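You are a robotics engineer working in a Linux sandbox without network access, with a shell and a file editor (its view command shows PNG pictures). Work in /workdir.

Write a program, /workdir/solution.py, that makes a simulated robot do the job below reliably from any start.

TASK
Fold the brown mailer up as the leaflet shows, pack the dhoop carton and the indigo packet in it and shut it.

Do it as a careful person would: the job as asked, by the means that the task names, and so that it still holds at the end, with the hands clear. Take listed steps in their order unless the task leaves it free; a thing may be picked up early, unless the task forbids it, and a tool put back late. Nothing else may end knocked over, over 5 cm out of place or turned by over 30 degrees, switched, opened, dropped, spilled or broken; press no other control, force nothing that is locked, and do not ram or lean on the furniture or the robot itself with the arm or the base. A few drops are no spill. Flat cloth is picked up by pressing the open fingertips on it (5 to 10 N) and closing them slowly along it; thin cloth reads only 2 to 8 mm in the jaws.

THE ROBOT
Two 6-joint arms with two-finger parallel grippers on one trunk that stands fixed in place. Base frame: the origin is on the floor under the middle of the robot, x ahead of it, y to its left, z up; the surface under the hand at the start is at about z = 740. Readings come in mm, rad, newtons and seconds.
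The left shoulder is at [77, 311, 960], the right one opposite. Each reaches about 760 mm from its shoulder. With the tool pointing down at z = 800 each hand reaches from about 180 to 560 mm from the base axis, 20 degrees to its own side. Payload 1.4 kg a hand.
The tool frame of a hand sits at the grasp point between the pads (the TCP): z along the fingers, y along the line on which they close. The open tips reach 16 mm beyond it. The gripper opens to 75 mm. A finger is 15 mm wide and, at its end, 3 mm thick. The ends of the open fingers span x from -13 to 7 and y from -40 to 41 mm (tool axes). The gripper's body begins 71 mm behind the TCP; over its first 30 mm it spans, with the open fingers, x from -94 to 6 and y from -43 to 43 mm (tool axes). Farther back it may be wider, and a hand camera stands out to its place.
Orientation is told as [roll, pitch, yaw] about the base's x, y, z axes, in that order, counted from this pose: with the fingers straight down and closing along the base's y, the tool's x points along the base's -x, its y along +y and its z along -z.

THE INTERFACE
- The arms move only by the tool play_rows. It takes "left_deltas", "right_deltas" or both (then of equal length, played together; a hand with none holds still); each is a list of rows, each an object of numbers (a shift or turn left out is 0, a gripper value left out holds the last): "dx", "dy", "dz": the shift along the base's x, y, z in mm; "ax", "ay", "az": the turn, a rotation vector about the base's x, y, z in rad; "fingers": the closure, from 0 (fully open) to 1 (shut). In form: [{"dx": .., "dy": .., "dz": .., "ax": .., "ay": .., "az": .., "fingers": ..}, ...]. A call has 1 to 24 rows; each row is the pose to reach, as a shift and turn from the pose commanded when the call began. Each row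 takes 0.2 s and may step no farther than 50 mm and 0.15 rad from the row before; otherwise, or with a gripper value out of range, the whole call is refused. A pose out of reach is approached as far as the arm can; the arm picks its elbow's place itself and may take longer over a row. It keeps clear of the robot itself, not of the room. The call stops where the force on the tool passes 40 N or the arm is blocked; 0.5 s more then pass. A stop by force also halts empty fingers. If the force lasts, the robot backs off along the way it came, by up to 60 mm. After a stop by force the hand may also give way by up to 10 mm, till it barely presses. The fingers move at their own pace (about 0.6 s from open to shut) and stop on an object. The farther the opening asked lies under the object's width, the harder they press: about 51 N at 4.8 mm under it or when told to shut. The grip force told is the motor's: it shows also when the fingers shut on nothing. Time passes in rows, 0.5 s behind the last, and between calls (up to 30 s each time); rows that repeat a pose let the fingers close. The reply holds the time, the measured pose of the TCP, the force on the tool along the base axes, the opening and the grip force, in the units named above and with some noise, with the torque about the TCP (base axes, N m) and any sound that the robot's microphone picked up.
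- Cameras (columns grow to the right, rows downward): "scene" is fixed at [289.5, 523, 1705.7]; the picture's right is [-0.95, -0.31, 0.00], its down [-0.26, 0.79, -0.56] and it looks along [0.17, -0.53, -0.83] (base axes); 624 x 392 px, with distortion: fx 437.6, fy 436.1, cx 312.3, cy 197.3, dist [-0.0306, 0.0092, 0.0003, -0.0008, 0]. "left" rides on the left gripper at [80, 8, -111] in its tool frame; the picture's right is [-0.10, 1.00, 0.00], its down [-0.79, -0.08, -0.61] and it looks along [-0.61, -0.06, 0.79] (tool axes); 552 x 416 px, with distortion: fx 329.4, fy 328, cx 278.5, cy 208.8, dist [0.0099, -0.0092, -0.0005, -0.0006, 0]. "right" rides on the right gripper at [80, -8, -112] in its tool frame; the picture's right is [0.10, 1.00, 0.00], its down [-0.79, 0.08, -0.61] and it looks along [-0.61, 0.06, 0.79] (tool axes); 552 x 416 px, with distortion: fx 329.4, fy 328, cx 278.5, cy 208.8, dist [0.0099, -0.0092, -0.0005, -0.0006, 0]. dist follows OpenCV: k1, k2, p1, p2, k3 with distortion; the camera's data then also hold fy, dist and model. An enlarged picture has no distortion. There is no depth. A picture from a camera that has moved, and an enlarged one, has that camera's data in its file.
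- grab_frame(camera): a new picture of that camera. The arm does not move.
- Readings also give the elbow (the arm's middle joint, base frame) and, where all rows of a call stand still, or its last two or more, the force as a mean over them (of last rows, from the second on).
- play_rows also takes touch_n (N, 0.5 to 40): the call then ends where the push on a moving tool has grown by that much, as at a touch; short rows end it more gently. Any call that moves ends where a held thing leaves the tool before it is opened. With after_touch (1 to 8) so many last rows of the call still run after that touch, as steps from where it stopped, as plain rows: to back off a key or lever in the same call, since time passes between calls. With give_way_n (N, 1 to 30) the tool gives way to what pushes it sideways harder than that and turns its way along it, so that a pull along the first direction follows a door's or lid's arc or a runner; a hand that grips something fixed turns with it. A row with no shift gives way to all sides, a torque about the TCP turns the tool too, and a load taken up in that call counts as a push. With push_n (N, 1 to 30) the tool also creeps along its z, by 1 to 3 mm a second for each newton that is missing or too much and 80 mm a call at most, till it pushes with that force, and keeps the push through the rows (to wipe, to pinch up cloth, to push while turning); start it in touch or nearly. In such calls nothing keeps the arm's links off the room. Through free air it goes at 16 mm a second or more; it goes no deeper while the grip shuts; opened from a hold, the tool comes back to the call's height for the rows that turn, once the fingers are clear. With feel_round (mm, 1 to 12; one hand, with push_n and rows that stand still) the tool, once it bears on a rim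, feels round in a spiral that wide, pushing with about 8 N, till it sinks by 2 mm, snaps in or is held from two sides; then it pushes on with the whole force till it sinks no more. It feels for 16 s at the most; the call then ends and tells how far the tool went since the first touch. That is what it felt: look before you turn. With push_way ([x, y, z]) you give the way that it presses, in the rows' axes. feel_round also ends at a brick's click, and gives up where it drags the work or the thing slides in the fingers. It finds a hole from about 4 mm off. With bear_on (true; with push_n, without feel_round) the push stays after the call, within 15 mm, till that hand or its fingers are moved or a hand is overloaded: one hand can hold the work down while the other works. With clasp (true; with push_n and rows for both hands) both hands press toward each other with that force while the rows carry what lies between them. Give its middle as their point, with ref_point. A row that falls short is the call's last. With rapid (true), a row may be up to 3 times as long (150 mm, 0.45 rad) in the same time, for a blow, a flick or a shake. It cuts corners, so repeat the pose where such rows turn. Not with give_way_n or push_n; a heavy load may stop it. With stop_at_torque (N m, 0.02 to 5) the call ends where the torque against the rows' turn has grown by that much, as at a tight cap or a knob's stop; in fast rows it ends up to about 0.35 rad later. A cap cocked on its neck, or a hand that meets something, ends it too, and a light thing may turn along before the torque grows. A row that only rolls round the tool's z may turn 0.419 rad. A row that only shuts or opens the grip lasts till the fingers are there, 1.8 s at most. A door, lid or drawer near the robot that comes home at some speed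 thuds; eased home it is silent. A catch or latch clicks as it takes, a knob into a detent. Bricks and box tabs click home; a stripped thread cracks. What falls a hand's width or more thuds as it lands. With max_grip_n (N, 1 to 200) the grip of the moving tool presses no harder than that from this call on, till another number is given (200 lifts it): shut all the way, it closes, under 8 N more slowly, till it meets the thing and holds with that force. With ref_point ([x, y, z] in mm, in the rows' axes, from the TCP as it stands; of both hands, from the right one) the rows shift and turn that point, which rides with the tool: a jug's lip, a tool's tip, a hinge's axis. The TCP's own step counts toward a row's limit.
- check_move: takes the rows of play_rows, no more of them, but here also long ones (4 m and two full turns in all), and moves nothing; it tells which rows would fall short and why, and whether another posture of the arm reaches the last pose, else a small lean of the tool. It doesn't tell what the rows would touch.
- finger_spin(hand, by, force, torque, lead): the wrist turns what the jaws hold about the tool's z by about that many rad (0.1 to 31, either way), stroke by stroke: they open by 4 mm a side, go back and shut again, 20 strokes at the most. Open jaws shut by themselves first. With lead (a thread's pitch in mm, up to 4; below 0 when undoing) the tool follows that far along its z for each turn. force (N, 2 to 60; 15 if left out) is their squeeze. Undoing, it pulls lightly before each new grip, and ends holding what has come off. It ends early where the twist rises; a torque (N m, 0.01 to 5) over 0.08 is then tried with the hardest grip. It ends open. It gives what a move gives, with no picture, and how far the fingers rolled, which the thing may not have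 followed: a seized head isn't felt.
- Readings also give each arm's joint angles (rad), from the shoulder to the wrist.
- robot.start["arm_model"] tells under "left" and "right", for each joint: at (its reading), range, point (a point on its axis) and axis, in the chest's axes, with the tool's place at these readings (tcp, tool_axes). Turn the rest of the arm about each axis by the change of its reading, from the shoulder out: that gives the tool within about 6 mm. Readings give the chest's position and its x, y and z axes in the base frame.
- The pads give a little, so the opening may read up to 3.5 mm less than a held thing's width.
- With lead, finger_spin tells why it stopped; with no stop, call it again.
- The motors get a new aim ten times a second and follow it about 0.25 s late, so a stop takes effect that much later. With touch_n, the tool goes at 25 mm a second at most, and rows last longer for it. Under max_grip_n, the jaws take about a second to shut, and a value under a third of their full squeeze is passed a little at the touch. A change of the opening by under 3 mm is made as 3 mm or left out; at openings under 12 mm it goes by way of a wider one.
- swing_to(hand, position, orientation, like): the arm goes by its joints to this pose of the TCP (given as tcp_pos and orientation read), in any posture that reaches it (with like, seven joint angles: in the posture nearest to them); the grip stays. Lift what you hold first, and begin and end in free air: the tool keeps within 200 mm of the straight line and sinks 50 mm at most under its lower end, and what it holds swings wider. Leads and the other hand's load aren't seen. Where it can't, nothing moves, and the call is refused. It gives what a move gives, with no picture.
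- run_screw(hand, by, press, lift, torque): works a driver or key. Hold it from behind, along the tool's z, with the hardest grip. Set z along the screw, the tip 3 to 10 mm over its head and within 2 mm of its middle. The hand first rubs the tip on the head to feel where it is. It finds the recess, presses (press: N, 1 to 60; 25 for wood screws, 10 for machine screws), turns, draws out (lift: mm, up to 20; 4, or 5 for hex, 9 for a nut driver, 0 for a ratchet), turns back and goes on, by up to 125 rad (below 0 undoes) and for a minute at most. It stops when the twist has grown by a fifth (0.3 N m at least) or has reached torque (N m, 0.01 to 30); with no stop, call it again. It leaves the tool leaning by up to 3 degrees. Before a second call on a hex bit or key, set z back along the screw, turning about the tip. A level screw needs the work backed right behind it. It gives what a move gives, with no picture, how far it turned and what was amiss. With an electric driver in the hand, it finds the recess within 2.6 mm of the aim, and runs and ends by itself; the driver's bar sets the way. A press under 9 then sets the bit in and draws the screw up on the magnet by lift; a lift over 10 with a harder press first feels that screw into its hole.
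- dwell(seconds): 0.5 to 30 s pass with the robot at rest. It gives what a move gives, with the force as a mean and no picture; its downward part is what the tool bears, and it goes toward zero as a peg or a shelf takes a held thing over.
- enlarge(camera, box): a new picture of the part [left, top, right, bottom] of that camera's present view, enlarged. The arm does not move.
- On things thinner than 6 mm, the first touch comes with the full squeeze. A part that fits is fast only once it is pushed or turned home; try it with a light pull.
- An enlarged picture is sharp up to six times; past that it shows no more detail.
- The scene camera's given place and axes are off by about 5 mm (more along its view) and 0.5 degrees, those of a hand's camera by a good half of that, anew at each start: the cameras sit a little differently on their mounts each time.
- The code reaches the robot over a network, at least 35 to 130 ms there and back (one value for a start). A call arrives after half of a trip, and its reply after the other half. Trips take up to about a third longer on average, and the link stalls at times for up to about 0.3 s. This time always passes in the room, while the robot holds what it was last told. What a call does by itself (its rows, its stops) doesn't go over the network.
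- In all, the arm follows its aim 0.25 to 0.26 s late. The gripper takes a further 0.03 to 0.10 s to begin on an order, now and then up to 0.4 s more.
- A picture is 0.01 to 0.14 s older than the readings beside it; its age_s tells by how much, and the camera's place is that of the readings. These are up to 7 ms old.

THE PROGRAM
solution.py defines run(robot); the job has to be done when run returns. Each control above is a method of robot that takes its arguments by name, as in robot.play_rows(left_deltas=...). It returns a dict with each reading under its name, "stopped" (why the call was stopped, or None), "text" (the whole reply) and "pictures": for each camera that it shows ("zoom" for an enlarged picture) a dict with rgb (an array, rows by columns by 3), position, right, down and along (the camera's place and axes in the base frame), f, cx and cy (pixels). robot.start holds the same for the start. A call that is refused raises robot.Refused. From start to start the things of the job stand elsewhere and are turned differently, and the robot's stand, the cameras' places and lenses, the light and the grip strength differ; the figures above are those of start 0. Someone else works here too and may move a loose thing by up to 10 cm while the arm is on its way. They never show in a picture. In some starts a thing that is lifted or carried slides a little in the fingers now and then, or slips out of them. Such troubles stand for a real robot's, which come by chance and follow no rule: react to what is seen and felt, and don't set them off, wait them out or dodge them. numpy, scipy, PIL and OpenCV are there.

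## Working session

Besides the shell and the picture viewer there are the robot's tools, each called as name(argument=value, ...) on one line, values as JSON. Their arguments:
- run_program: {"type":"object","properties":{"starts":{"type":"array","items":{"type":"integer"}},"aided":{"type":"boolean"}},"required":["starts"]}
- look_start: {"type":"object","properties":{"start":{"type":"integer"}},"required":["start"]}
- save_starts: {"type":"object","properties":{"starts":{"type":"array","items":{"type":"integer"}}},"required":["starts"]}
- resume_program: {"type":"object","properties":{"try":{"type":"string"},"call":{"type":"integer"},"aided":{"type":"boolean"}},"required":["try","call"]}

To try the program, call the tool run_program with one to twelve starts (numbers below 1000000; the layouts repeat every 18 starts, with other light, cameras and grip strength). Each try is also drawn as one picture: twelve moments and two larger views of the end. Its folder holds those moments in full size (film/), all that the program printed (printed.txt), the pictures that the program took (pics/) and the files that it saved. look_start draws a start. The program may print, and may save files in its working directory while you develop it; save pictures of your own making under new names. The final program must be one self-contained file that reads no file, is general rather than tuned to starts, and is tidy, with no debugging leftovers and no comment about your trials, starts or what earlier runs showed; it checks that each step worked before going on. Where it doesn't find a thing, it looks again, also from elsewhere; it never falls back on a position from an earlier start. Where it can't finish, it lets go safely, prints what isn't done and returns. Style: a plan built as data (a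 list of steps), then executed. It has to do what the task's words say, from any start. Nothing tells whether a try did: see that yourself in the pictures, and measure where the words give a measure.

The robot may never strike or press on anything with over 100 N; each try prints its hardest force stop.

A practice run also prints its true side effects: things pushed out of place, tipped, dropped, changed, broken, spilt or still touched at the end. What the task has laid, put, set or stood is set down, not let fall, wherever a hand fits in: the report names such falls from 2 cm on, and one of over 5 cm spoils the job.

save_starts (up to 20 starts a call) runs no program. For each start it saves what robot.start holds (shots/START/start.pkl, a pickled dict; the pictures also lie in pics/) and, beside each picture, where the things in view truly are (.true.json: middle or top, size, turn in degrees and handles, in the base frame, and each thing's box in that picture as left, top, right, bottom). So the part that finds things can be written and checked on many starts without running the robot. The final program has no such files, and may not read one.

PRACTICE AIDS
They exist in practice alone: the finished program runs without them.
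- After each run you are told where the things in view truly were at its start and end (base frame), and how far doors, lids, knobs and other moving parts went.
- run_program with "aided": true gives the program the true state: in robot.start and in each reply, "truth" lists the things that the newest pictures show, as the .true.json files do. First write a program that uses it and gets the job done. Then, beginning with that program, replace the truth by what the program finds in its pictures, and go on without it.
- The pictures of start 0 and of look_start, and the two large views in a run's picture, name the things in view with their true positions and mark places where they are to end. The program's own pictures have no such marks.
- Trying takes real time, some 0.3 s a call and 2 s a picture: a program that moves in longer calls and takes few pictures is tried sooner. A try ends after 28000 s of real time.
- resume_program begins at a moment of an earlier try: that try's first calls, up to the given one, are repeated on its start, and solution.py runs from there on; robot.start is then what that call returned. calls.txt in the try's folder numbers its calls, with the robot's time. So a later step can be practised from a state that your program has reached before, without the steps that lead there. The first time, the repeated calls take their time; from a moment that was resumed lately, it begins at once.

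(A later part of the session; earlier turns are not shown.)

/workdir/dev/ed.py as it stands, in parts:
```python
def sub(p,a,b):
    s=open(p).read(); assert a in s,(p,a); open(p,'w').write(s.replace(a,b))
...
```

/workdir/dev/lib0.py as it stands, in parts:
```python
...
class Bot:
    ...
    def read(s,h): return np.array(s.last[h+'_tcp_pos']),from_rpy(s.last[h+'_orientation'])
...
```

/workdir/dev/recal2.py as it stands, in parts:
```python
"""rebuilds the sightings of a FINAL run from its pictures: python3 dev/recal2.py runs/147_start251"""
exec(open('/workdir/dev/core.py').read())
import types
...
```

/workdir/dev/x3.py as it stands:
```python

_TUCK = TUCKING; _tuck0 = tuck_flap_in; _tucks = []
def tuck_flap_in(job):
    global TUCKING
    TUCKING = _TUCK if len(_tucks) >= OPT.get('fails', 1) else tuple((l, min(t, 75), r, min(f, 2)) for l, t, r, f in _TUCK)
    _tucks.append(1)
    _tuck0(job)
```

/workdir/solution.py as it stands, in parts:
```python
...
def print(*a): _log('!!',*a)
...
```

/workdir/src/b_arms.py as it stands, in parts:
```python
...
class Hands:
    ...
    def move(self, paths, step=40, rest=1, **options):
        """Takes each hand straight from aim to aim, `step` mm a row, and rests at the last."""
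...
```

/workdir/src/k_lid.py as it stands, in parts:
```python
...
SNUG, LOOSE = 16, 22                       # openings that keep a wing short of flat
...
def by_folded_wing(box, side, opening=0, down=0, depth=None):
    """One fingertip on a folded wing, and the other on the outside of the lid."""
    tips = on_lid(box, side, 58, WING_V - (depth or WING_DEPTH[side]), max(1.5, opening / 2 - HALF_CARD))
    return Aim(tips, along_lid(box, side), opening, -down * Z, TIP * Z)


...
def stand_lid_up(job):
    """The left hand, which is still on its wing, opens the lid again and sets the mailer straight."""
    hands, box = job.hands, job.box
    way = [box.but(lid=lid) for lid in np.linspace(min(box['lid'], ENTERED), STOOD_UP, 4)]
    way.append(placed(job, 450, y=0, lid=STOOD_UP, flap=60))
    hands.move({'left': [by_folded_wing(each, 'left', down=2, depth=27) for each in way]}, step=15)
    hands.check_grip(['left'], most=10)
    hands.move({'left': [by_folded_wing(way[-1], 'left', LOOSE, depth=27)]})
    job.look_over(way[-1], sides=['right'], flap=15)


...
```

```bash
cd /workdir; for d in runs/149_*; do echo "## $d"; grep -h "^!!\| cal \|>>" $d/log.txt | grep -v "click\|left the tool" | cut -c1-220 | head -12; grep "look.*\(tuck_flap_in\|stand_lid_up\|shut_lid\|fold_wings\)" $d/log.txt | sed -E 's/ (l|r)(t|i|o|fe|be)=[^ ]*//g' | cut -c1-170; done; grep " item" runs/149_start243/log.txt | cut -c1-140
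```

```text
## runs/149_start218
 cal 17 [1.8, 1.6, 2.5, 2.0, 2.7, 0.8, 2.7, 1.3, 1.2, 1.5, 1.4, 0.8, 1.2, 2.4, 1.8, 2.2, 1.8] {'left': [-0.6, -0.3, 1.0, 1.2, -1.7, -3.9], 'right': [0.1, -0.0, 0.4, -6.0, 0.8, -1.7]} 344,45,0 y7.5 p0 r0 
  >> 255 roll_inner_wall/play_once stopped in row 1 (right hand): the force on the tool passed its limit at 40 N (the readings are from after the stop); the commanded pose is now the measured one
!! shut the lid: the tuck flap is not in yet
 look 425 fold_wings q0.73 n256 err[2.8 2.7 0.5] 445,-5,-0 y-1.8 p-0 r-0 F=90(+16) B=91 L=12 T=58 lw=140(+3) rw=94
 look 432 tuck_flap_in/tuck_flap_in q0.84 n202 err[3.3 1.6 0.2] 449,-6,-0 y-0.6 p0 r-0 F=90(+16) B=91 L=70 T=58 lw=145(+10) rw=94
 look 439 shut_lid/stand_lid_up q0.84 n214 err[1.5 2.9 0.6] 457,-18,-0 y-0.5 p-0 r0 F=90 B=90(+3) L=30(-4) T=58(+4) lw=124(+31) rw=94
 look 446 tuck_flap_in/tuck_flap_in q0.89 n188 err[2.3 0.4 0.3] 469,-32,-0 y8.1 p-0 r-0 F=89 B=91 L=69 T=104 lw=105(+50) rw=94
 look 473 shut_lid q0.79 n448 err[4.2 -0.6 0.5] 469,-32,-0 y8.1 p0 r-0 F=89 B=91 L=91 T=88(-3) lw=102(-8) rw=94(+7)
## runs/149_start219
 cal 17 [2.1, 1.2, 1.4, 1.5, 1.0, 1.9, 1.8, 2.3, 2.5, 1.8, 2.2, 2.7, 1.9, 4.4, 4.9, 12.3, 1.5] {'left': [-0.6, -0.2, 1.6, 2.9, -1.2, 1.6], 'right': [-0.4, 0.5, -0.4, 4.1, -1.0, -1.4]} 452,93,0 y24.5 p0 r0 
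!! pack the dhoop carton: the left hand holds 0.0 mm
!! shut the lid: the tuck flap is not in yet
!! shut the lid: the tuck flap did not go in
 look 417 fold_wings q0.71 n260 err[1.0 1.4 0.8] 439,-18,0 y-2.8 p0 r-0 F=90(+10) B=91 L=12 T=45 lw=132 rw=94
 look 424 tuck_flap_in/tuck_flap_in q0.79 n131 err[0.4 -0.6 0.6] 445,-26,-0 y-1.0 p-0 r0 F=90(+14) B=91(+3) L=70 T=46(+3) lw=139(+16) rw=94
 look 431 shut_lid/stand_lid_up q0.70 n204 err[-0.6 5.7 0.8] 450,-21,-0 y-2.2 p0 r-0 F=90(+3) B=90 L=30 T=45(+3) lw=119(+36) rw=94
 look 438 tuck_flap_in/tuck_flap_in q0.44 n87 err[-11.2 32.0 0.6] 503,-72,-0 y-3.0 p0 r0 F=90(+3) B=89(-6) L=40(+36) T=46(+14) lw=100(+54) rw=94
 look 450 fold_wings/retake_wings q0.60 n391 err[10.5 -6.7 -0.0] 503,-72,-0 y-3.0 p-0 r0 F=90(-10) L=40(-4) T=46 lw=100 rw=94(+4)
 look 462 tuck_flap_in/fold_wings q0.79 n270 err[0.6 0.1 0.4] 454,5,-0 y-0.7 p-0 r-0 F=90(+3) B=90 L=21 T=45(+4) lw=152(-9) rw=99
 look 469 tuck_flap_in/tuck_flap_in q0.90 n186 err[2.9 -0.5 0.2] 462,13,-0 y3.4 p0 r0 F=89 B=91 L=68(-3) T=104(-10) lw=158(-3) rw=99
 look 496 shut_lid q0.87 n547 err[3.3 -1.4 0.3] 460,13,-0 y3.3 p0 r-0 F=89 B=91 L=91 T=88 lw=103(-10) rw=99(-7)
## runs/149_start243
 cal 17 [1.5, 0.9, 0.5, 1.9, 1.4, 2.0, 1.3, 2.1, 0.6, 1.5, 2.1, 1.3, 1.7, 2.3, 2.3, 2.4, 1.9] {'left': [0.6, -0.5, 0.7, 0.9, 2.9, 2.3], 'right': [-0.9, 0.1, 0.5, -0.6, -1.6, -0.9]} 351,31,0 y-19.3 p0 r0 
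!! see that the indigo packet is out of the way: the right hand holds 0.0 mm
!! shut the lid: the tuck flap is not in yet
 look 462 fold_wings q0.74 n248 err[2.8 2.0 0.6] 446,5,0 y-2.2 p0 r0 F=90(+19) B=91 L=12 T=54 lw=150(-11) rw=93
 look 468 tuck_flap_in/tuck_flap_in q0.84 n165 err[3.9 0.8 -0.1] 448,11,0 y-1.2 p0 r-0 F=90(+20) B=91 L=70 T=54 lw=154 rw=93
 look 475 shut_lid/stand_lid_up q0.64 n167 err[1.5 -0.3 -0.8] 460,3,-0 y1.8 p-0 r0 F=90(+5) B=90 L=29 T=54(+5) lw=151(+4) rw=93
 look 482 tuck_flap_in/tuck_flap_in q0.90 n185 err[2.8 -0.7 -0.1] 462,1,-0 y2.9 p-0 r-0 F=90 B=91 L=67(-3) T=104(-8) lw=153 rw=93(-6)
 look 509 shut_lid q0.85 n501 err[2.6 -1.7 -0.0] 460,1,-0 y2.9 p0 r-0 F=89 B=91 L=91 T=88 lw=102(-11) rw=93
## runs/149_start251
 cal 15 [2.0, 0.9, 0.8, 1.2, 1.4, 1.6, 1.7, 1.6, 2.3, 2.1, 1.8, 1.8, 3.4, 1.5, 1.9] {'left': [-0.5, -0.7, 0.8, 4.7, -1.2, -1.6], 'right': [-0.4, -0.5, 0.9, -0.4, 1.1, -3.4]} 382,66,0 y-31.4 p0 r0 
!! shut the lid: the tuck flap is not in yet
 look 398 fold_wings q0.70 n281 err[2.0 0.4 0.1] 443,-2,-0 y-3.0 p-0 r0 F=90(+18) B=91 L=12 T=47 lw=144 rw=94
 look 404 tuck_flap_in/tuck_flap_in q0.80 n131 err[2.0 -0.8 0.0] 446,-4,-0 y-2.9 p0 r0 F=90(+12) B=91 L=71 T=47 lw=147(+8) rw=94
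 look 411 shut_lid/stand_lid_up q0.77 n221 err[1.7 0.0 0.1] 449,-11,-0 y-1.6 p-0 r-0 F=90(+9) B=90 L=27(-3) T=47(+4) lw=136(+18) rw=94
 look 420 tuck_flap_in/tuck_flap_in q0.86 n223 err[1.2 -1.1 0.0] 449,-22,-0 y-1.1 p-0 r-0 F=90(+3) B=91 L=67(-3) T=105(-6) lw=132(+23) rw=94(+6)
 look 447 shut_lid q0.86 n495 err[2.6 -1.8 0.2] 447,-23,-0 y-1.6 p0 r-0 F=89 B=91 L=91(-5) T=88(+12) lw=102(-5) rw=94
 item 40 look_for/find_in_view dhoop none true [233.0, 365.0, 749.0] y153.0 t0
 item 42 look_for/find_in_view dhoop none true [233.0, 365.0, 749.0] y153.0 t0
 item 44 look_for/find_in_view dhoop none true [233.0, 365.0, 749.0] y153.0 t0
 item 46 look_for/find_in_view dhoop none true [233.0, 365.0, 749.0] y153.0 t0
 item 48 look_for/find_in_view dhoop none true [233.0, 365.0, 749.0] y153.0 t0
 item 50 look_for/find_in_view dhoop none true [233.0, 365.0, 749.0] y153.0 t0
 item 52 look_for/find_in_view dhoop 228,364 y153 true [233.0, 365.0, 749.0] y153.0 t0
 item 60 pick_up/find_in_view dhoop 229,365 y153 true [233.0, 365.0, 749.0] y153.0 t0
 item 72 look_for/find_in_view dhoop 361,363 y3 true [364.0, 361.0, 749.0] y-177.0 t0
 item 74 look_for/find_in_view indig none true [222.0, -254.0, 751.0] y40.0 t0
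 item 76 look_for/find_in_view indig none true [222.0, -254.0, 751.0] y40.0 t0
 item 78 look_for/find_in_view indig none true [222.0, -254.0, 751.0] y40.0 t0
 item 80 look_for/find_in_view indig none true [222.0, -254.0, 751.0] y40.0 t0
 item 82 look_for/find_in_view indig 221,-254 y40 true [222.0, -254.0, 751.0] y40.0 t0
 item 90 pick_up/find_in_view indig 220,-253 y40 true [222.0, -254.0, 751.0] y40.0 t0
 item 104 look_for/find_in_view indig none true [248.0, -342.0, 751.0] y43.0 t0
 item 106 look_for/find_in_view indig 244,-342 y43 true [248.0, -342.0, 751.0] y43.0 t0
 item 114 pick_up/find_in_view indig 245,-341 y43 true [248.0, -342.0, 751.0] y43.0 t0
 item 126 look_for/find_in_view indig 362,-434 y41 true [366.0, -433.0, 751.0] y43.0 t0
 item 366 look_for/find_in_view dhoop 360,363 y3 true [364.0, 361.0, 749.0] y-177.0 t0
 item 368 pick_up/find_in_view dhoop 363,361 y3 true [364.0, 361.0, 749.0] y-177.0 t0
 item 390 look_for/find_in_view indig 362,-433 y42 true [366.0, -433.0, 751.0] y43.0 t0
 item 392 pick_up/find_in_view indig 363,-432 y42 true [366.0, -433.0, 751.0] y43.0 t0
```

```bash
cd /workdir; python3 - <<'EOF'
import sys; sys.path.insert(0,'/workdir/dev')
from ed import *
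sub('/workdir/src/k_lid.py','''    hands.move({'left': [by_folded_wing(way[-1], 'left', LOOSE, depth=27)]})
''','')
sub('/workdir/src/k_lid.py','''"""The left hand, which is still on its wing, opens the lid again and sets the mailer straight."""''','''"""The left hand pinches its wing again, opens the lid by it and sets the mailer straight."""''')
EOF
./b "runs/149_start219:shut the lid" spy=2 in=lid moves=1 +dev/x3.py
```

```text
resume runs/149_start219 417 shut the lid
```

resume_program(try="runs/149_start219", call=417, aided=true)

```text
start 219: the program ran to its end; ended at 858 s after 45 calls; force stops 0; side effects: none; picture: runs/150_start219/film.png
truly, at the start (base frame, mm): brown mailer middle [452.0, 93.0, 741.0], turned -66.0 degrees; dhoop carton middle [499.0, 363.0, 749.0], turned -39.0 degrees; brown mailer inside top [455.0, 94.0, 743.0], turned -66.0 degrees; indigo packet middle [536.0, -344.0, 751.0], turned -102.0 degrees; brown mailer left inner wall middle [371.0, 273.0, 741.0], turned to 0.0 degrees (shut 90.0, open 0.0); brown mailer left wall top middle [386.0, 241.0, 741.0], turned to 0.0 degrees (shut 90.0, open 0.0); brown mailer left outer wall middle [400.0, 208.0, 741.0], turned to -0.0 degrees (shut 90.0, open 0.0); brown mailer left front ear middle [325.0, 162.0, 741.0], turned to -0.0 degrees (shut 90.0, open 0.0); yellow t-shirt middle [544.0, -810.0, 742.0], its own corners (two of the hem, then the upper outer ends) [[339.0, -961.0, 742.0], [340.0, -660.0, 743.0], [646.0, -580.0, 743.0], [646.0, -1041.0, 743.0]], the middle of its top edge [724.0, -810.0, 742.0], 100% lying open; brown mailer left back ear middle [485.0, 234.0, 741.0], turned to 0.0 degrees (shut 90.0, open 0.0)
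truly, at the end (base frame, mm): brown mailer middle [444.0, -26.0, 741.0], turned -92.0 degrees; brown mailer right wall top middle [441.0, -116.0, 807.0], turned to 89.3 degrees (shut 90.0, open 0.0); brown mailer left wall top middle [447.0, 64.0, 807.0], turned to 88.2 degrees (shut 90.0, open 0.0); brown mailer right lid wing middle [443.0, -106.0, 780.0], turned to 94.2 degrees (shut 90.0, open 0.0); brown mailer left lid wing middle [448.0, 51.0, 781.0], turned to 103.2 degrees (shut 90.0, open 0.0); brown mailer left front ear middle [415.0, 65.0, 773.0], turned to 89.5 degrees (shut 90.0, open 0.0); brown mailer lid middle [445.0, -26.0, 804.0], turned to 91.3 degrees (shut 90.0, open 0.0); brown mailer right front ear middle [410.0, -115.0, 773.0], turned to 89.5 degrees (shut 90.0, open 0.0); brown mailer right inner wall middle [441.0, -112.0, 775.0], turned to 90.0 degrees (shut 90.0, open 0.0); brown mailer left inner wall middle [447.0, 61.0, 775.0], turned to 91.2 degrees (shut 90.0, open 0.0); brown mailer right outer wall middle [441.0, -119.0, 774.0], turned to 89.6 degrees (shut 90.0, open 0.0); brown mailer left outer wall middle [447.0, 68.0, 774.0], turned to 89.6 degrees (shut 90.0, open 0.0); brown mailer front wall middle [387.0, -24.0, 774.0], turned to 89.2 degrees (shut 90.0, open 0.0); brown mailer tuck flap middle [390.0, -24.0, 773.0], turned to 88.4 degrees (shut 90.0, open 0.0); brown mailer back wall middle [500.0, -28.0, 774.0], turned to 91.2 degrees (shut 90.0, open 0.0)
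truly, parts that move: brown mailer left inner wall turns from 90 (shut) to 0 (open) degrees: 0 at the start, 0 to 107.3 on the way, 91.2 at the end; brown mailer left wall top turns from 90 (shut) to 0 (open) degrees: 0 at the start, -1.4 to 96.2 on the way, 88.2 at the end; brown mailer left outer wall turns from 90 (shut) to 0 (open) degrees: -0 at the start, -4.9 to 90.6 on the way, 89.6 at the end; brown mailer left front ear turns from 90 (shut) to 0 (open) degrees: -0 at the start, -6.1 to 145 on the way, 89.5 at the end; brown mailer left back ear turns from 90 (shut) to 0 (open) degrees: 0 at the start, -11.8 to 145.1 on the way, 89.5 at the end; brown mailer front wall turns from 90 (shut) to 0 (open) degrees: 0 at the start, -1.3 to 139 on the way, 89.2 at the end; brown mailer back wall turns from 90 (shut) to 0 (open) degrees: -0 at the start, -0.2 to 141.8 on the way, 91.2 at the end; brown mailer right front ear turns from 90 (shut) to 0 (open) degrees: -0 at the start, -6.1 to 144.9 on the way, 89.5 at the end
```

```bash
cd /workdir; d=runs/150_start219; grep -h "^!!\|>>" $d/log.txt | cut -c1-200 | head; grep "look" $d/log.txt | sed -E 's/ (l|r)(t|i|o|fe|be)=[^ ]*//g' | cut -c1-170; grep -n "def stand_lid_up" -A10 src/k_lid.py; grep -n "def shut_lid" -A14 src/k_lid.py; cat rep
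```

```text
!! shut the lid: the tuck flap is not in yet
 look 423 tuck_flap_in/tuck_flap_in q0.82 n137 err[1.3 -1.7 0.7] 445,-26,-0 y-1.1 p0 r-0 F=90 B=91 L=71 T=46 lw=139(+16) rw=94
 look 428 shut_lid/stand_lid_up q0.58 n221 err[0.4 11.1 1.2] 447,-25,5 y-0.0 p0 r-3 F=90(+12) B=90 L=18(-4) T=46(+4) rw=94(+3)
 look 435 tuck_flap_in/tuck_flap_in q0.86 n183 err[1.3 -0.1 0.4] 446,-25,-0 y-1.8 p0 r0 F=90(+14) B=91 L=69(-4) T=104(-4) rw=94(+6)
 look 462 shut_lid q0.87 n428 err[3.0 -1.8 0.1] 444,-26,-0 y-1.8 p0 r0 F=89(+10) B=91 L=91(-4) T=88(+12) lw=103(-3) rw=94
257:def stand_lid_up(job):
258-    """The left hand pinches its wing again, opens the lid by it and sets the mailer straight."""
259-    hands, box = job.hands, job.box
260-    way = [box.but(lid=lid) for lid in np.linspace(min(box['lid'], ENTERED), STOOD_UP, 4)]
261-    way.append(placed(job, 450, y=0, lid=STOOD_UP, flap=60))
262-    hands.move({'left': [by_folded_wing(each, 'left', down=2, depth=27) for each in way]}, step=15)
263-    hands.check_grip(['left'], most=10)
264-    job.look_over(way[-1], sides=['right'], flap=15)
265-
266-
267-def leave_wing(job):
275:def shut_lid(job):
276-    """Once the tuck flap is in, the right hand takes the lid over and presses it home."""
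277-    if not flap_is_in(job):
278-        tuck_flap_in(job)
279-    if not flap_is_in(job):
280-        print('shut the lid: the tuck flap is not in yet')
281-        stand_lid_up(job)
282-        tuck_flap_in(job)
283-    if not flap_is_in(job):
284-        raise Trouble('the tuck flap did not go in')
285-    hands, box, lid = job.hands, job.box, job.box['lid']
286-    hands.travel({'right': on_top(box, lid, 26, gap=50)}, rest=0)
287-    hands.move({'right': [on_top(box, lid, 26, gap=12)]}, step=15, rest=0)
288-    hands.move({'right': [on_top(box, lid, 26, 7)]}, step=6)
289-    if 'left' in job.holds:
#!/usr/bin/env python3
"""./rep [NNN] : one compact report per start"""
import sys,glob,re,os
os.chdir('/workdir'); n=sys.argv[1] if len(sys.argv)>1 else sorted(os.listdir('runs'))[-1][:3]
for d in sorted(glob.glob(f'runs/{n}*')):
    if not os.path.exists(d+'/log.txt'): continue
    L=open(d+'/log.txt').read().split('\n'); out=[]; call=''
    for l in L:
        if m:=re.search(r'(?:call|look|>>|item|inside) (\d+)',l): call=m[1]
        if l.startswith(('!!','CRASH')): out.append(f'   @{call} '+l[:170])
        elif 'thud' in l or 'truth used' in l: out.append('   '+l.strip()[:120])
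    st=[l for l in L if l.startswith('==')]; lk=[l for l in L if l.startswith(' look')]
    print(d[5:],st[-1][3:] if st else '',L[-2][:20]); print('\n'.join(out[:8]),end='\n'*bool(out))
    if lk: print('   last',re.sub(r' [lr](fe|be|o)=(8[7-9]|9[01])\b','',lk[-1])[6:200])
```

```bash
cd /workdir; ./b final; cp solution.py keep/final_151.py; rm -rf keep/src_151; cp -r src keep/src_151; python3 -m py_compile solution.py && echo compiled; python3 -m pyflakes solution.py 2>&1 | head; awk 'length>120' solution.py; grep -n "open(\|pickle\|truth\|_log\|OPT" solution.py; head -32 solution.py; python3 - <<'EOF'
import ast,re
s=open('/workdir/solution.py').read(); t=ast.parse(s); names=[]
for n in ast.walk(t):
    if isinstance(n,(ast.FunctionDef,ast.ClassDef)): names.append(n.name)
for n in t.body:
    if isinstance(n,ast.Assign): names+=[x.id for a in n.targets for x in ast.walk(a) if isinstance(x,ast.Name)]
    if isinstance(n,(ast.Import,ast.ImportFrom)): names+=[a.asname or a.name for a in n.names]
print('used once:',[n for n in names if len(re.findall(r'\b'+re.escape(n)+r'\b',s))<2])
EOF
```

```text
compiled
python3.13: No module named pyflakes
"""Fold the brown mailer, pack the dhoop carton and the indigo packet in it, and shut it.

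The hand cameras are first calibrated on the flat blank. From then on a hinged model of the mailer is
fitted to their pictures between the moves, and every move is laid out on that model. Card springs back
by about two fifths, so each crease is folded well past its final angle and held there for a while.

Lengths are in mm, forces in N and angles in degrees (joint angles in rad).
"""
import re
from contextlib import suppress
from copy import copy
from dataclasses import dataclass, replace
from functools import cached_property, partial
from itertools import combinations_with_replacement, product
from typing import Callable

import cv2
import numpy as np
from scipy.optimize import least_squares
from scipy.spatial.transform import Rotation

TABLE = 740.0
SIDES = {'left': 1, 'right': -1}
OTHER = {'left': 'right', 'right': 'left'}


class Trouble(Exception):
    """Something did not go as it should; the step is begun anew."""


# ---------------------------------------------------------------------------------------------------
# Vectors and poses
used once: ['run']
```

run_program(starts=[252,253,254,255,256,257,258,259,260,261,262,263])

```text
start 252: the program ran to its end; ended at 818 s after 424 calls; force stops 0; side effects: none; picture: runs/151_start252/film.png
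truly, at the start (base frame, mm): brown mailer middle [413.0, -31.0, 741.0], turned -110.0 degrees; dhoop carton middle [397.0, 266.0, 749.0], turned -153.0 degrees; brown mailer inside top [417.0, -32.0, 743.0], turned -110.0 degrees; indigo packet middle [637.0, -256.0, 751.0], turned -96.0 degrees; brown mailer front wall middle [330.0, -1.0, 741.0], turned to 0.0 degrees (shut 90.0, open 0.0); brown mailer left front ear middle [370.0, 107.0, 741.0], turned to -0.0 degrees (shut 90.0, open 0.0); brown mailer right front ear middle [291.0, -109.0, 741.0], turned to -0.0 degrees (shut 90.0, open 0.0); brown mailer left outer wall middle [456.0, 87.0, 741.0], turned to -0.0 degrees (shut 90.0, open 0.0); brown mailer left wall top middle [468.0, 121.0, 741.0], turned to 0.0 degrees (shut 90.0, open 0.0); brown mailer left inner wall middle [480.0, 154.0, 741.0], turned to 0.0 degrees (shut 90.0, open 0.0); brown mailer right inner wall middle [345.0, -216.0, 741.0], turned to 0.0 degrees (shut 90.0, open 0.0); brown mailer right outer wall middle [370.0, -149.0, 741.0], turned to -0.0 degrees (shut 90.0, open 0.0); brown mailer right wall top middle [358.0, -183.0, 741.0], turned to 0.0 degrees (shut 90.0, open 0.0); brown mailer back wall middle [497.0, -62.0, 741.0], turned to -0.0 degrees (shut 90.0, open 0.0); brown mailer left back ear middle [535.0, 47.0, 741.0], turned to 0.0 degrees (shut 90.0, open 0.0); brown mailer right back ear middle [456.0, -169.0, 741.0], turned to 0.0 degrees (shut 90.0, open 0.0)
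truly, at the end (base frame, mm): brown mailer middle [450.0, -11.0, 741.0], turned -81.0 degrees; brown mailer left wall top middle [436.0, 78.0, 807.0], turned to 88.2 degrees (shut 90.0, open 0.0); brown mailer right wall top middle [464.0, -100.0, 807.0], turned to 89.6 degrees (shut 90.0, open 0.0); brown mailer left lid wing middle [439.0, 68.0, 780.0], turned to 96.7 degrees (shut 90.0, open 0.0); brown mailer right lid wing middle [463.0, -90.0, 780.0], turned to 93.3 degrees (shut 90.0, open 0.0); brown mailer lid middle [450.0, -11.0, 804.0], turned to 91.2 degrees (shut 90.0, open 0.0); brown mailer right front ear middle [432.0, -105.0, 773.0], turned to 89.5 degrees (shut 90.0, open 0.0); brown mailer left outer wall middle [435.0, 82.0, 774.0], turned to 89.6 degrees (shut 90.0, open 0.0); brown mailer left inner wall middle [437.0, 74.0, 775.0], turned to 91.2 degrees (shut 90.0, open 0.0); brown mailer right inner wall middle [463.0, -96.0, 775.0], turned to 89.8 degrees (shut 90.0, open 0.0); brown mailer right outer wall middle [464.0, -103.0, 774.0], turned to 89.6 degrees (shut 90.0, open 0.0); brown mailer left front ear middle [405.0, 73.0, 773.0], turned to 89.5 degrees (shut 90.0, open 0.0); brown mailer front wall middle [393.0, -20.0, 774.0], turned to 89.2 degrees (shut 90.0, open 0.0); brown mailer tuck flap middle [396.0, -19.0, 773.0], turned to 88.4 degrees (shut 90.0, open 0.0); brown mailer back wall middle [505.0, -2.0, 774.0], turned to 91.2 degrees (shut 90.0, open 0.0); mailer leaflet middle [841.0, 19.0, 873.0], turned -89.0 degrees
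truly, parts that move: brown mailer front wall turns from 90 (shut) to 0 (open) degrees: 0 at the start, -1.3 to 139.3 on the way, 89.2 at the end; brown mailer left front ear turns from 90 (shut) to 0 (open) degrees: -0 at the start, -6.5 to 144.3 on the way, 89.5 at the end; brown mailer right front ear turns from 90 (shut) to 0 (open) degrees: -0 at the start, -6.5 to 145.5 on the way, 89.5 at the end; brown mailer left outer wall turns from 90 (shut) to 0 (open) degrees: -0 at the start, -5.5 to 90.5 on the way, 89.6 at the end; brown mailer left wall top turns from 90 (shut) to 0 (open) degrees: 0 at the start, 0 to 94.2 on the way, 88.2 at the end; brown mailer left inner wall turns from 90 (shut) to 0 (open) degrees: 0 at the start, 0 to 109.9 on the way, 91.2 at the end; brown mailer right inner wall turns from 90 (shut) to 0 (open) degrees: 0 at the start, 0 to 100.5 on the way, 89.8 at the end; brown mailer right outer wall turns from 90 (shut) to 0 (open) degrees: -0 at the start, -5.5 to 90.4 on the way, 89.6 at the end

start 253: the program ran to its end; ended at 964 s after 484 calls; force stops 1, the hardest at 40 N; side effects: none; picture: runs/151_start253/film.png
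truly, at the start (base frame, mm): brown mailer middle [332.0, 98.0, 741.0], turned -103.0 degrees; dhoop carton middle [603.0, 239.0, 749.0], turned 90.0 degrees; brown mailer inside top [336.0, 97.0, 743.0], turned -103.0 degrees; indigo packet middle [561.0, -287.0, 751.0], turned -27.0 degrees; brown mailer left wall top middle [369.0, 256.0, 741.0], turned to 0.0 degrees (shut 90.0, open 0.0); brown mailer left outer wall middle [361.0, 221.0, 741.0], turned to -0.0 degrees (shut 90.0, open 0.0); brown mailer right inner wall middle [286.0, -93.0, 741.0], turned to 0.0 degrees (shut 90.0, open 0.0); brown mailer left inner wall middle [377.0, 290.0, 741.0], turned to 0.0 degrees (shut 90.0, open 0.0); brown mailer right wall top middle [294.0, -59.0, 741.0], turned to 0.0 degrees (shut 90.0, open 0.0); brown mailer right outer wall middle [302.0, -24.0, 741.0], turned to -0.0 degrees (shut 90.0, open 0.0); brown mailer left back ear middle [444.0, 190.0, 741.0], turned to 0.0 degrees (shut 90.0, open 0.0); brown mailer left front ear middle [273.0, 231.0, 741.0], turned to -0.0 degrees (shut 90.0, open 0.0); brown mailer right back ear middle [390.0, -34.0, 741.0], turned to 0.0 degrees (shut 90.0, open 0.0); brown mailer right front ear middle [220.0, 7.0, 741.0], turned to -0.0 degrees (shut 90.0, open 0.0); brown mailer back wall middle [418.0, 78.0, 741.0], turned to -0.0 degrees (shut 90.0, open 0.0); brown mailer front wall middle [245.0, 119.0, 741.0], turned to 0.0 degrees (shut 90.0, open 0.0)
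truly, at the end (base frame, mm): brown mailer middle [438.0, 7.0, 741.0], turned -88.0 degrees; dhoop carton middle [438.0, 43.0, 752.0], turned -88.0 degrees; brown mailer left wall top middle [435.0, 97.0, 807.0], turned to 88.7 degrees (shut 90.0, open 0.0); brown mailer right wall top middle [441.0, -84.0, 807.0], turned to 89.0 degrees (shut 90.0, open 0.0); brown mailer left lid wing middle [432.0, 84.0, 798.0], turned to 101.8 degrees (shut 90.0, open 0.0); brown mailer right lid wing middle [437.0, -72.0, 797.0], turned to 98.3 degrees (shut 90.0, open 0.0); brown mailer lid middle [441.0, 7.0, 820.0], turned to 75.1 degrees (shut 90.0, open 0.0); brown mailer left inner wall middle [435.0, 93.0, 775.0], turned to 90.6 degrees (shut 90.0, open 0.0); brown mailer left outer wall middle [435.0, 100.0, 774.0], turned to 89.6 degrees (shut 90.0, open 0.0); brown mailer left front ear middle [403.0, 96.0, 773.0], turned to 89.5 degrees (shut 90.0, open 0.0); brown mailer tuck flap middle [386.0, 5.0, 805.0], turned to 100.9 degrees (shut 90.0, open 0.0); brown mailer right front ear middle [409.0, -85.0, 773.0], turned to 89.5 degrees (shut 90.0, open 0.0); brown mailer right outer wall middle [441.0, -87.0, 774.0], turned to 89.6 degrees (shut 90.0, open 0.0); brown mailer front wall middle [381.0, 5.0, 774.0], turned to 89.5 degrees (shut 90.0, open 0.0); brown mailer back wall middle [494.0, 8.0, 774.0], turned to 90.4 degrees (shut 90.0, open 0.0); mailer leaflet middle [777.0, 19.0, 873.0], turned -87.0 degrees
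truly, parts that move: brown mailer left wall top turns from 90 (shut) to 0 (open) degrees: 0 at the start, 0 to 97.2 on the way, 88.7 at the end; brown mailer left outer wall turns from 90 (shut) to 0 (open) degrees: -0 at the start, -4.6 to 90.4 on the way, 89.6 at the end; brown mailer right inner wall turns from 90 (shut) to 0 (open) degrees: 0 at the start, 0 to 110.8 on the way, 90.4 at the end; brown mailer left inner wall turns from 90 (shut) to 0 (open) degrees: 0 at the start, 0 to 108 on the way, 90.6 at the end; brown mailer right wall top turns from 90 (shut) to 0 (open) degrees: 0 at the start, 0 to 97.8 on the way, 89 at the end; brown mailer right outer wall turns from 90 (shut) to 0 (open) degrees: -0 at the start, -4.6 to 90.4 on the way, 89.6 at the end; brown mailer left back ear turns from 90 (shut) to 0 (open) degrees: 0 at the start, -15.7 to 145 on the way, 89.5 at the end; brown mailer left front ear turns from 90 (shut) to 0 (open) degrees: -0 at the start, -6.7 to 144.9 on the way, 89.5 at the end
shut the lid: it did not work
shut the lid: it did not work
shut the lid: it did not work
shut the lid: it did not work
Not done: shut the lid

start 254: the program ran to its end; ended at 825 s after 427 calls; force stops 0; side effects: none; picture: runs/151_start254/film.png
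truly, at the start (base frame, mm): brown mailer middle [345.0, 46.0, 741.0], turned -83.0 degrees; dhoop carton middle [416.0, 356.0, 749.0], turned -131.0 degrees; brown mailer inside top [349.0, 46.0, 743.0], turned -83.0 degrees; indigo packet middle [522.0, -187.0, 751.0], turned -137.0 degrees; brown mailer left inner wall middle [320.0, 241.0, 741.0], turned to 0.0 degrees (shut 90.0, open 0.0); yellow t-shirt middle [444.0, -810.0, 742.0], its own corners (two of the hem, then the upper outer ends) [[239.0, -961.0, 742.0], [240.0, -660.0, 743.0], [546.0, -580.0, 743.0], [546.0, -1041.0, 743.0]], the middle of its top edge [624.0, -810.0, 742.0], 100% lying open; brown mailer right inner wall middle [370.0, -150.0, 741.0], turned to 0.0 degrees (shut 90.0, open 0.0); brown mailer left wall top middle [324.0, 206.0, 741.0], turned to 0.0 degrees (shut 90.0, open 0.0); brown mailer left outer wall middle [329.0, 171.0, 741.0], turned to -0.0 degrees (shut 90.0, open 0.0)
truly, at the end (base frame, mm): brown mailer middle [455.0, -17.0, 741.0], turned -90.0 degrees; brown mailer right wall top middle [456.0, -107.0, 807.0], turned to 89.3 degrees (shut 90.0, open 0.0); brown mailer left wall top middle [455.0, 73.0, 807.0], turned to 88.3 degrees (shut 90.0, open 0.0); brown mailer right lid wing middle [457.0, -97.0, 780.0], turned to 94.4 degrees (shut 90.0, open 0.0); brown mailer left lid wing middle [456.0, 62.0, 780.0], turned to 97.0 degrees (shut 90.0, open 0.0); brown mailer right front ear middle [424.0, -107.0, 773.0], turned to 89.5 degrees (shut 90.0, open 0.0); brown mailer lid middle [456.0, -17.0, 804.0], turned to 91.3 degrees (shut 90.0, open 0.0); brown mailer right inner wall middle [456.0, -104.0, 775.0], turned to 90.1 degrees (shut 90.0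, open 0.0); brown mailer right outer wall middle [456.0, -111.0, 774.0], turned to 89.6 degrees (shut 90.0, open 0.0); brown mailer left front ear middle [423.0, 73.0, 773.0], turned to 89.5 degrees (shut 90.0, open 0.0); brown mailer left inner wall middle [455.0, 69.0, 775.0], turned to 91.1 degrees (shut 90.0, open 0.0); brown mailer left outer wall middle [455.0, 76.0, 774.0], turned to 89.6 degrees (shut 90.0, open 0.0); brown mailer front wall middle [399.0, -17.0, 774.0], turned to 89.2 degrees (shut 90.0, open 0.0); brown mailer tuck flap middle [402.0, -17.0, 773.0], turned to 88.4 degrees (shut 90.0, open 0.0); brown mailer back wall middle [511.0, -17.0, 774.0], turned to 91.2 degrees (shut 90.0, open 0.0); mailer leaflet middle [781.0, 30.0, 873.0], turned -94.0 degrees
truly, parts that move: brown mailer left inner wall turns from 90 (shut) to 0 (open) degrees: 0 at the start, 0 to 106.4 on the way, 91.1 at the end; brown mailer right inner wall turns from 90 (shut) to 0 (open) degrees: 0 at the start, 0 to 113.4 on the way, 90.1 at the end; brown mailer left wall top turns from 90 (shut) to 0 (open) degrees: 0 at the start, -0.9 to 90.8 on the way, 88.3 at the end; brown mailer left outer wall turns from 90 (shut) to 0 (open) degrees: -0 at the start, -5.1 to 90.4 on the way, 89.6 at the end; brown mailer left back ear turns from 90 (shut) to 0 (open) degrees: 0 at the start, -16.5 to 145.1 on the way, 89.5 at the end; brown mailer left front ear turns from 90 (shut) to 0 (open) degrees: -0 at the start, -6.7 to 144.8 on the way, 89.5 at the end; brown mailer back wall turns from 90 (shut) to 0 (open) degrees: -0 at the start, -0 to 143.6 on the way, 91.2 at the end; brown mailer front wall turns from 90 (shut) to 0 (open) degrees: 0 at the start, -1.2 to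 139.5 on the way, 89.2 at the end

start 255: the program ran to its end; ended at 782 s after 389 calls; force stops 0; side effects: none; picture: runs/151_start255/film.png
truly, at the start (base frame, mm): brown mailer middle [452.0, 93.0, 741.0], turned -66.0 degrees; dhoop carton middle [499.0, 363.0, 749.0], turned -39.0 degrees; brown mailer inside top [455.0, 94.0, 743.0], turned -66.0 degrees; indigo packet middle [536.0, -344.0, 751.0], turned -102.0 degrees; brown mailer left inner wall middle [371.0, 273.0, 741.0], turned to 0.0 degrees (shut 90.0, open 0.0); brown mailer left wall top middle [386.0, 241.0, 741.0], turned to 0.0 degrees (shut 90.0, open 0.0); brown mailer left outer wall middle [400.0, 208.0, 741.0], turned to -0.0 degrees (shut 90.0, open 0.0); brown mailer left back ear middle [485.0, 234.0, 741.0], turned to 0.0 degrees (shut 90.0, open 0.0); brown mailer left front ear middle [325.0, 162.0, 741.0], turned to -0.0 degrees (shut 90.0, open 0.0); brown mailer left lid wing middle [570.0, 262.0, 741.0], turned to 0.0 degrees (shut 90.0, open 0.0)
truly, at the end (base frame, mm): brown mailer middle [434.0, -19.0, 741.0], turned -82.0 degrees; brown mailer left wall top middle [422.0, 70.0, 807.0], turned to 87.9 degrees (shut 90.0, open 0.0); brown mailer right wall top middle [447.0, -108.0, 807.0], turned to 88.1 degrees (shut 90.0, open 0.0); brown mailer left lid wing middle [425.0, 60.0, 780.0], turned to 96.7 degrees (shut 90.0, open 0.0); brown mailer right lid wing middle [447.0, -98.0, 780.0], turned to 94.5 degrees (shut 90.0, open 0.0); brown mailer lid middle [435.0, -19.0, 804.0], turned to 91.3 degrees (shut 90.0, open 0.0); brown mailer left outer wall middle [422.0, 74.0, 774.0], turned to 89.6 degrees (shut 90.0, open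 0.0); brown mailer left inner wall middle [423.0, 67.0, 775.0], turned to 91.4 degrees (shut 90.0, open 0.0); brown mailer right front ear middle [415.0, -113.0, 773.0], turned to 89.5 degrees (shut 90.0, open 0.0); brown mailer left front ear middle [391.0, 66.0, 773.0], turned to 89.5 degrees (shut 90.0, open 0.0); brown mailer right inner wall middle [446.0, -105.0, 775.0], turned to 91.3 degrees (shut 90.0, open 0.0); brown mailer right outer wall middle [447.0, -112.0, 774.0], turned to 89.6 degrees (shut 90.0, open 0.0); brown mailer front wall middle [378.0, -27.0, 774.0], turned to 89.2 degrees (shut 90.0, open 0.0); brown mailer tuck flap middle [381.0, -26.0, 773.0], turned to 88.3 degrees (shut 90.0, open 0.0); brown mailer back wall middle [490.0, -11.0, 774.0], turned to 91.1 degrees (shut 90.0, open 0.0)
truly, parts that move: brown mailer left inner wall turns from 90 (shut) to 0 (open) degrees: 0 at the start, 0 to 113.2 on the way, 91.4 at the end; brown mailer left wall top turns from 90 (shut) to 0 (open) degrees: 0 at the start, -0.9 to 90.7 on the way, 87.9 at the end; brown mailer left outer wall turns from 90 (shut) to 0 (open) degrees: -0 at the start, -6.4 to 90.5 on the way, 89.6 at the end; brown mailer left back ear turns from 90 (shut) to 0 (open) degrees: 0 at the start, -13 to 144.8 on the way, 89.5 at the end; brown mailer left front ear turns from 90 (shut) to 0 (open) degrees: -0 at the start, -5.6 to 145.4 on the way, 89.5 at the end; brown mailer left lid wing turns from 90 (shut) to 0 (open) degrees: 0 at the start, -3.8 to 142.3 on the way, 96.7 at the end; brown mailer front wall turns from 90 (shut) to 0 (open) degrees: 0 at the start, -1.3 to 138.7 on the way, 89.2 at the end; brown mailer back wall turns from 90 (shut) to 0 (open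) degrees: -0 at the start, -0.1 to 142.3 on the way, 91.1 at the end

start 256: the program ran to its end; ended at 819 s after 420 calls; force stops 1, the hardest at 40 N; side effects: none; picture: runs/151_start256/film.png
truly, at the start (base frame, mm): brown mailer middle [353.0, 71.0, 741.0], turned -109.0 degrees; dhoop carton middle [475.0, 373.0, 749.0], turned -53.0 degrees; brown mailer inside top [357.0, 70.0, 743.0], turned -109.0 degrees; indigo packet middle [353.0, -294.0, 751.0], turned -130.0 degrees; brown mailer right inner wall middle [289.0, -115.0, 741.0], turned to 0.0 degrees (shut 90.0, open 0.0); brown mailer right wall top middle [301.0, -82.0, 741.0], turned to 0.0 degrees (shut 90.0, open 0.0); brown mailer left outer wall middle [394.0, 190.0, 741.0], turned to -0.0 degrees (shut 90.0, open 0.0); brown mailer right outer wall middle [312.0, -48.0, 741.0], turned to -0.0 degrees (shut 90.0, open 0.0); brown mailer left front ear middle [308.0, 208.0, 741.0], turned to -0.0 degrees (shut 90.0, open 0.0); brown mailer left wall top middle [406.0, 224.0, 741.0], turned to 0.0 degrees (shut 90.0, open 0.0); brown mailer right back ear middle [399.0, -66.0, 741.0], turned to 0.0 degrees (shut 90.0, open 0.0); brown mailer left inner wall middle [417.0, 258.0, 741.0], turned to 0.0 degrees (shut 90.0, open 0.0); brown mailer front wall middle [269.0, 100.0, 741.0], turned to 0.0 degrees (shut 90.0, open 0.0); brown mailer right front ear middle [233.0, -9.0, 741.0], turned to -0.0 degrees (shut 90.0, open 0.0); brown mailer left back ear middle [473.0, 151.0, 741.0], turned to 0.0 degrees (shut 90.0, open 0.0); brown mailer back wall middle [437.0, 42.0, 741.0], turned to -0.0 degrees (shut 90.0, open 0.0)
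truly, at the end (base frame, mm): brown mailer middle [453.0, -13.0, 741.0], turned -78.0 degrees; brown mailer left wall top middle [434.0, 75.0, 807.0], turned to 88.5 degrees (shut 90.0, open 0.0); brown mailer right wall top middle [471.0, -102.0, 807.0], turned to 89.2 degrees (shut 90.0, open 0.0); brown mailer left lid wing middle [438.0, 64.0, 780.0], turned to 96.6 degrees (shut 90.0, open 0.0); brown mailer left inner wall middle [435.0, 71.0, 775.0], turned to 90.9 degrees (shut 90.0, open 0.0); brown mailer left outer wall middle [434.0, 78.0, 774.0], turned to 89.6 degrees (shut 90.0, open 0.0); brown mailer lid middle [453.0, -13.0, 804.0], turned to 91.3 degrees (shut 90.0, open 0.0); brown mailer right lid wing middle [470.0, -92.0, 780.0], turned to 94.0 degrees (shut 90.0, open 0.0); brown mailer right front ear middle [440.0, -108.0, 773.0], turned to 89.5 degrees (shut 90.0, open 0.0); brown mailer left front ear middle [403.0, 68.0, 773.0], turned to 89.5 degrees (shut 90.0, open 0.0); brown mailer right inner wall middle [470.0, -98.0, 775.0], turned to 90.2 degrees (shut 90.0, open 0.0); brown mailer right outer wall middle [472.0, -105.0, 774.0], turned to 89.6 degrees (shut 90.0, open 0.0); brown mailer front wall middle [397.0, -25.0, 774.0], turned to 89.2 degrees (shut 90.0, open 0.0); brown mailer tuck flap middle [400.0, -24.0, 773.0], turned to 88.3 degrees (shut 90.0, open 0.0); brown mailer back wall middle [507.0, -2.0, 774.0], turned to 91.1 degrees (shut 90.0, open 0.0); mailer leaflet middle [780.0, -2.0, 873.0], turned -90.0 degrees
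truly, parts that move: brown mailer right inner wall turns from 90 (shut) to 0 (open) degrees: 0 at the start, 0 to 106.4 on the way, 90.2 at the end; brown mailer right wall top turns from 90 (shut) to 0 (open) degrees: 0 at the start, 0 to 98 on the way, 89.2 at the end; brown mailer left outer wall turns from 90 (shut) to 0 (open) degrees: -0 at the start, -4.9 to 90.5 on the way, 89.6 at the end; brown mailer right outer wall turns from 90 (shut) to 0 (open) degrees: -0 at the start, -4.8 to 90.4 on the way, 89.6 at the end; brown mailer left front ear turns from 90 (shut) to 0 (open) degrees: -0 at the start, -6.7 to 144.9 on the way, 89.5 at the end; brown mailer left wall top turns from 90 (shut) to 0 (open) degrees: 0 at the start, -0.1 to 98.3 on the way, 88.5 at the end; brown mailer right back ear turns from 90 (shut) to 0 (open) degrees: 0 at the start, -12.6 to 144.7 on the way, 89.5 at the end; brown mailer left inner wall turns from 90 (shut) to 0 (open) degrees: 0 at the start, 0 to 107.8 on the way, 90.9 at the end

start 257: the program ran to its end; ended at 782 s after 399 calls; force stops 0; side effects: none; picture: runs/151_start257/film.png
truly, at the start (base frame, mm): brown mailer middle [393.0, 37.0, 741.0], turned -84.0 degrees; dhoop carton middle [391.0, 367.0, 749.0], turned 173.0 degrees; brown mailer inside top [397.0, 37.0, 743.0], turned -84.0 degrees; indigo packet middle [427.0, -303.0, 751.0], turned -109.0 degrees; brown mailer right front ear middle [317.0, -86.0, 741.0], turned to -0.0 degrees (shut 90.0, open 0.0); brown mailer right wall top middle [409.0, -124.0, 741.0], turned to 0.0 degrees (shut 90.0, open 0.0); brown mailer right outer wall middle [406.0, -88.0, 741.0], turned to -0.0 degrees (shut 90.0, open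 0.0); brown mailer right inner wall middle [413.0, -159.0, 741.0], turned to 0.0 degrees (shut 90.0, open 0.0); brown mailer left front ear middle [294.0, 142.0, 741.0], turned to -0.0 degrees (shut 90.0, open 0.0); brown mailer front wall middle [304.0, 28.0, 741.0], turned to 0.0 degrees (shut 90.0, open 0.0); brown mailer left outer wall middle [380.0, 162.0, 741.0], turned to -0.0 degrees (shut 90.0, open 0.0); brown mailer left wall top middle [376.0, 198.0, 741.0], turned to 0.0 degrees (shut 90.0, open 0.0); brown mailer left inner wall middle [373.0, 233.0, 741.0], turned to 0.0 degrees (shut 90.0, open 0.0); brown mailer right back ear middle [492.0, -68.0, 741.0], turned to 0.0 degrees (shut 90.0, open 0.0); brown mailer left back ear middle [468.0, 160.0, 741.0], turned to 0.0 degrees (shut 90.0, open 0.0); brown mailer back wall middle [481.0, 46.0, 741.0], turned to -0.0 degrees (shut 90.0, open 0.0)
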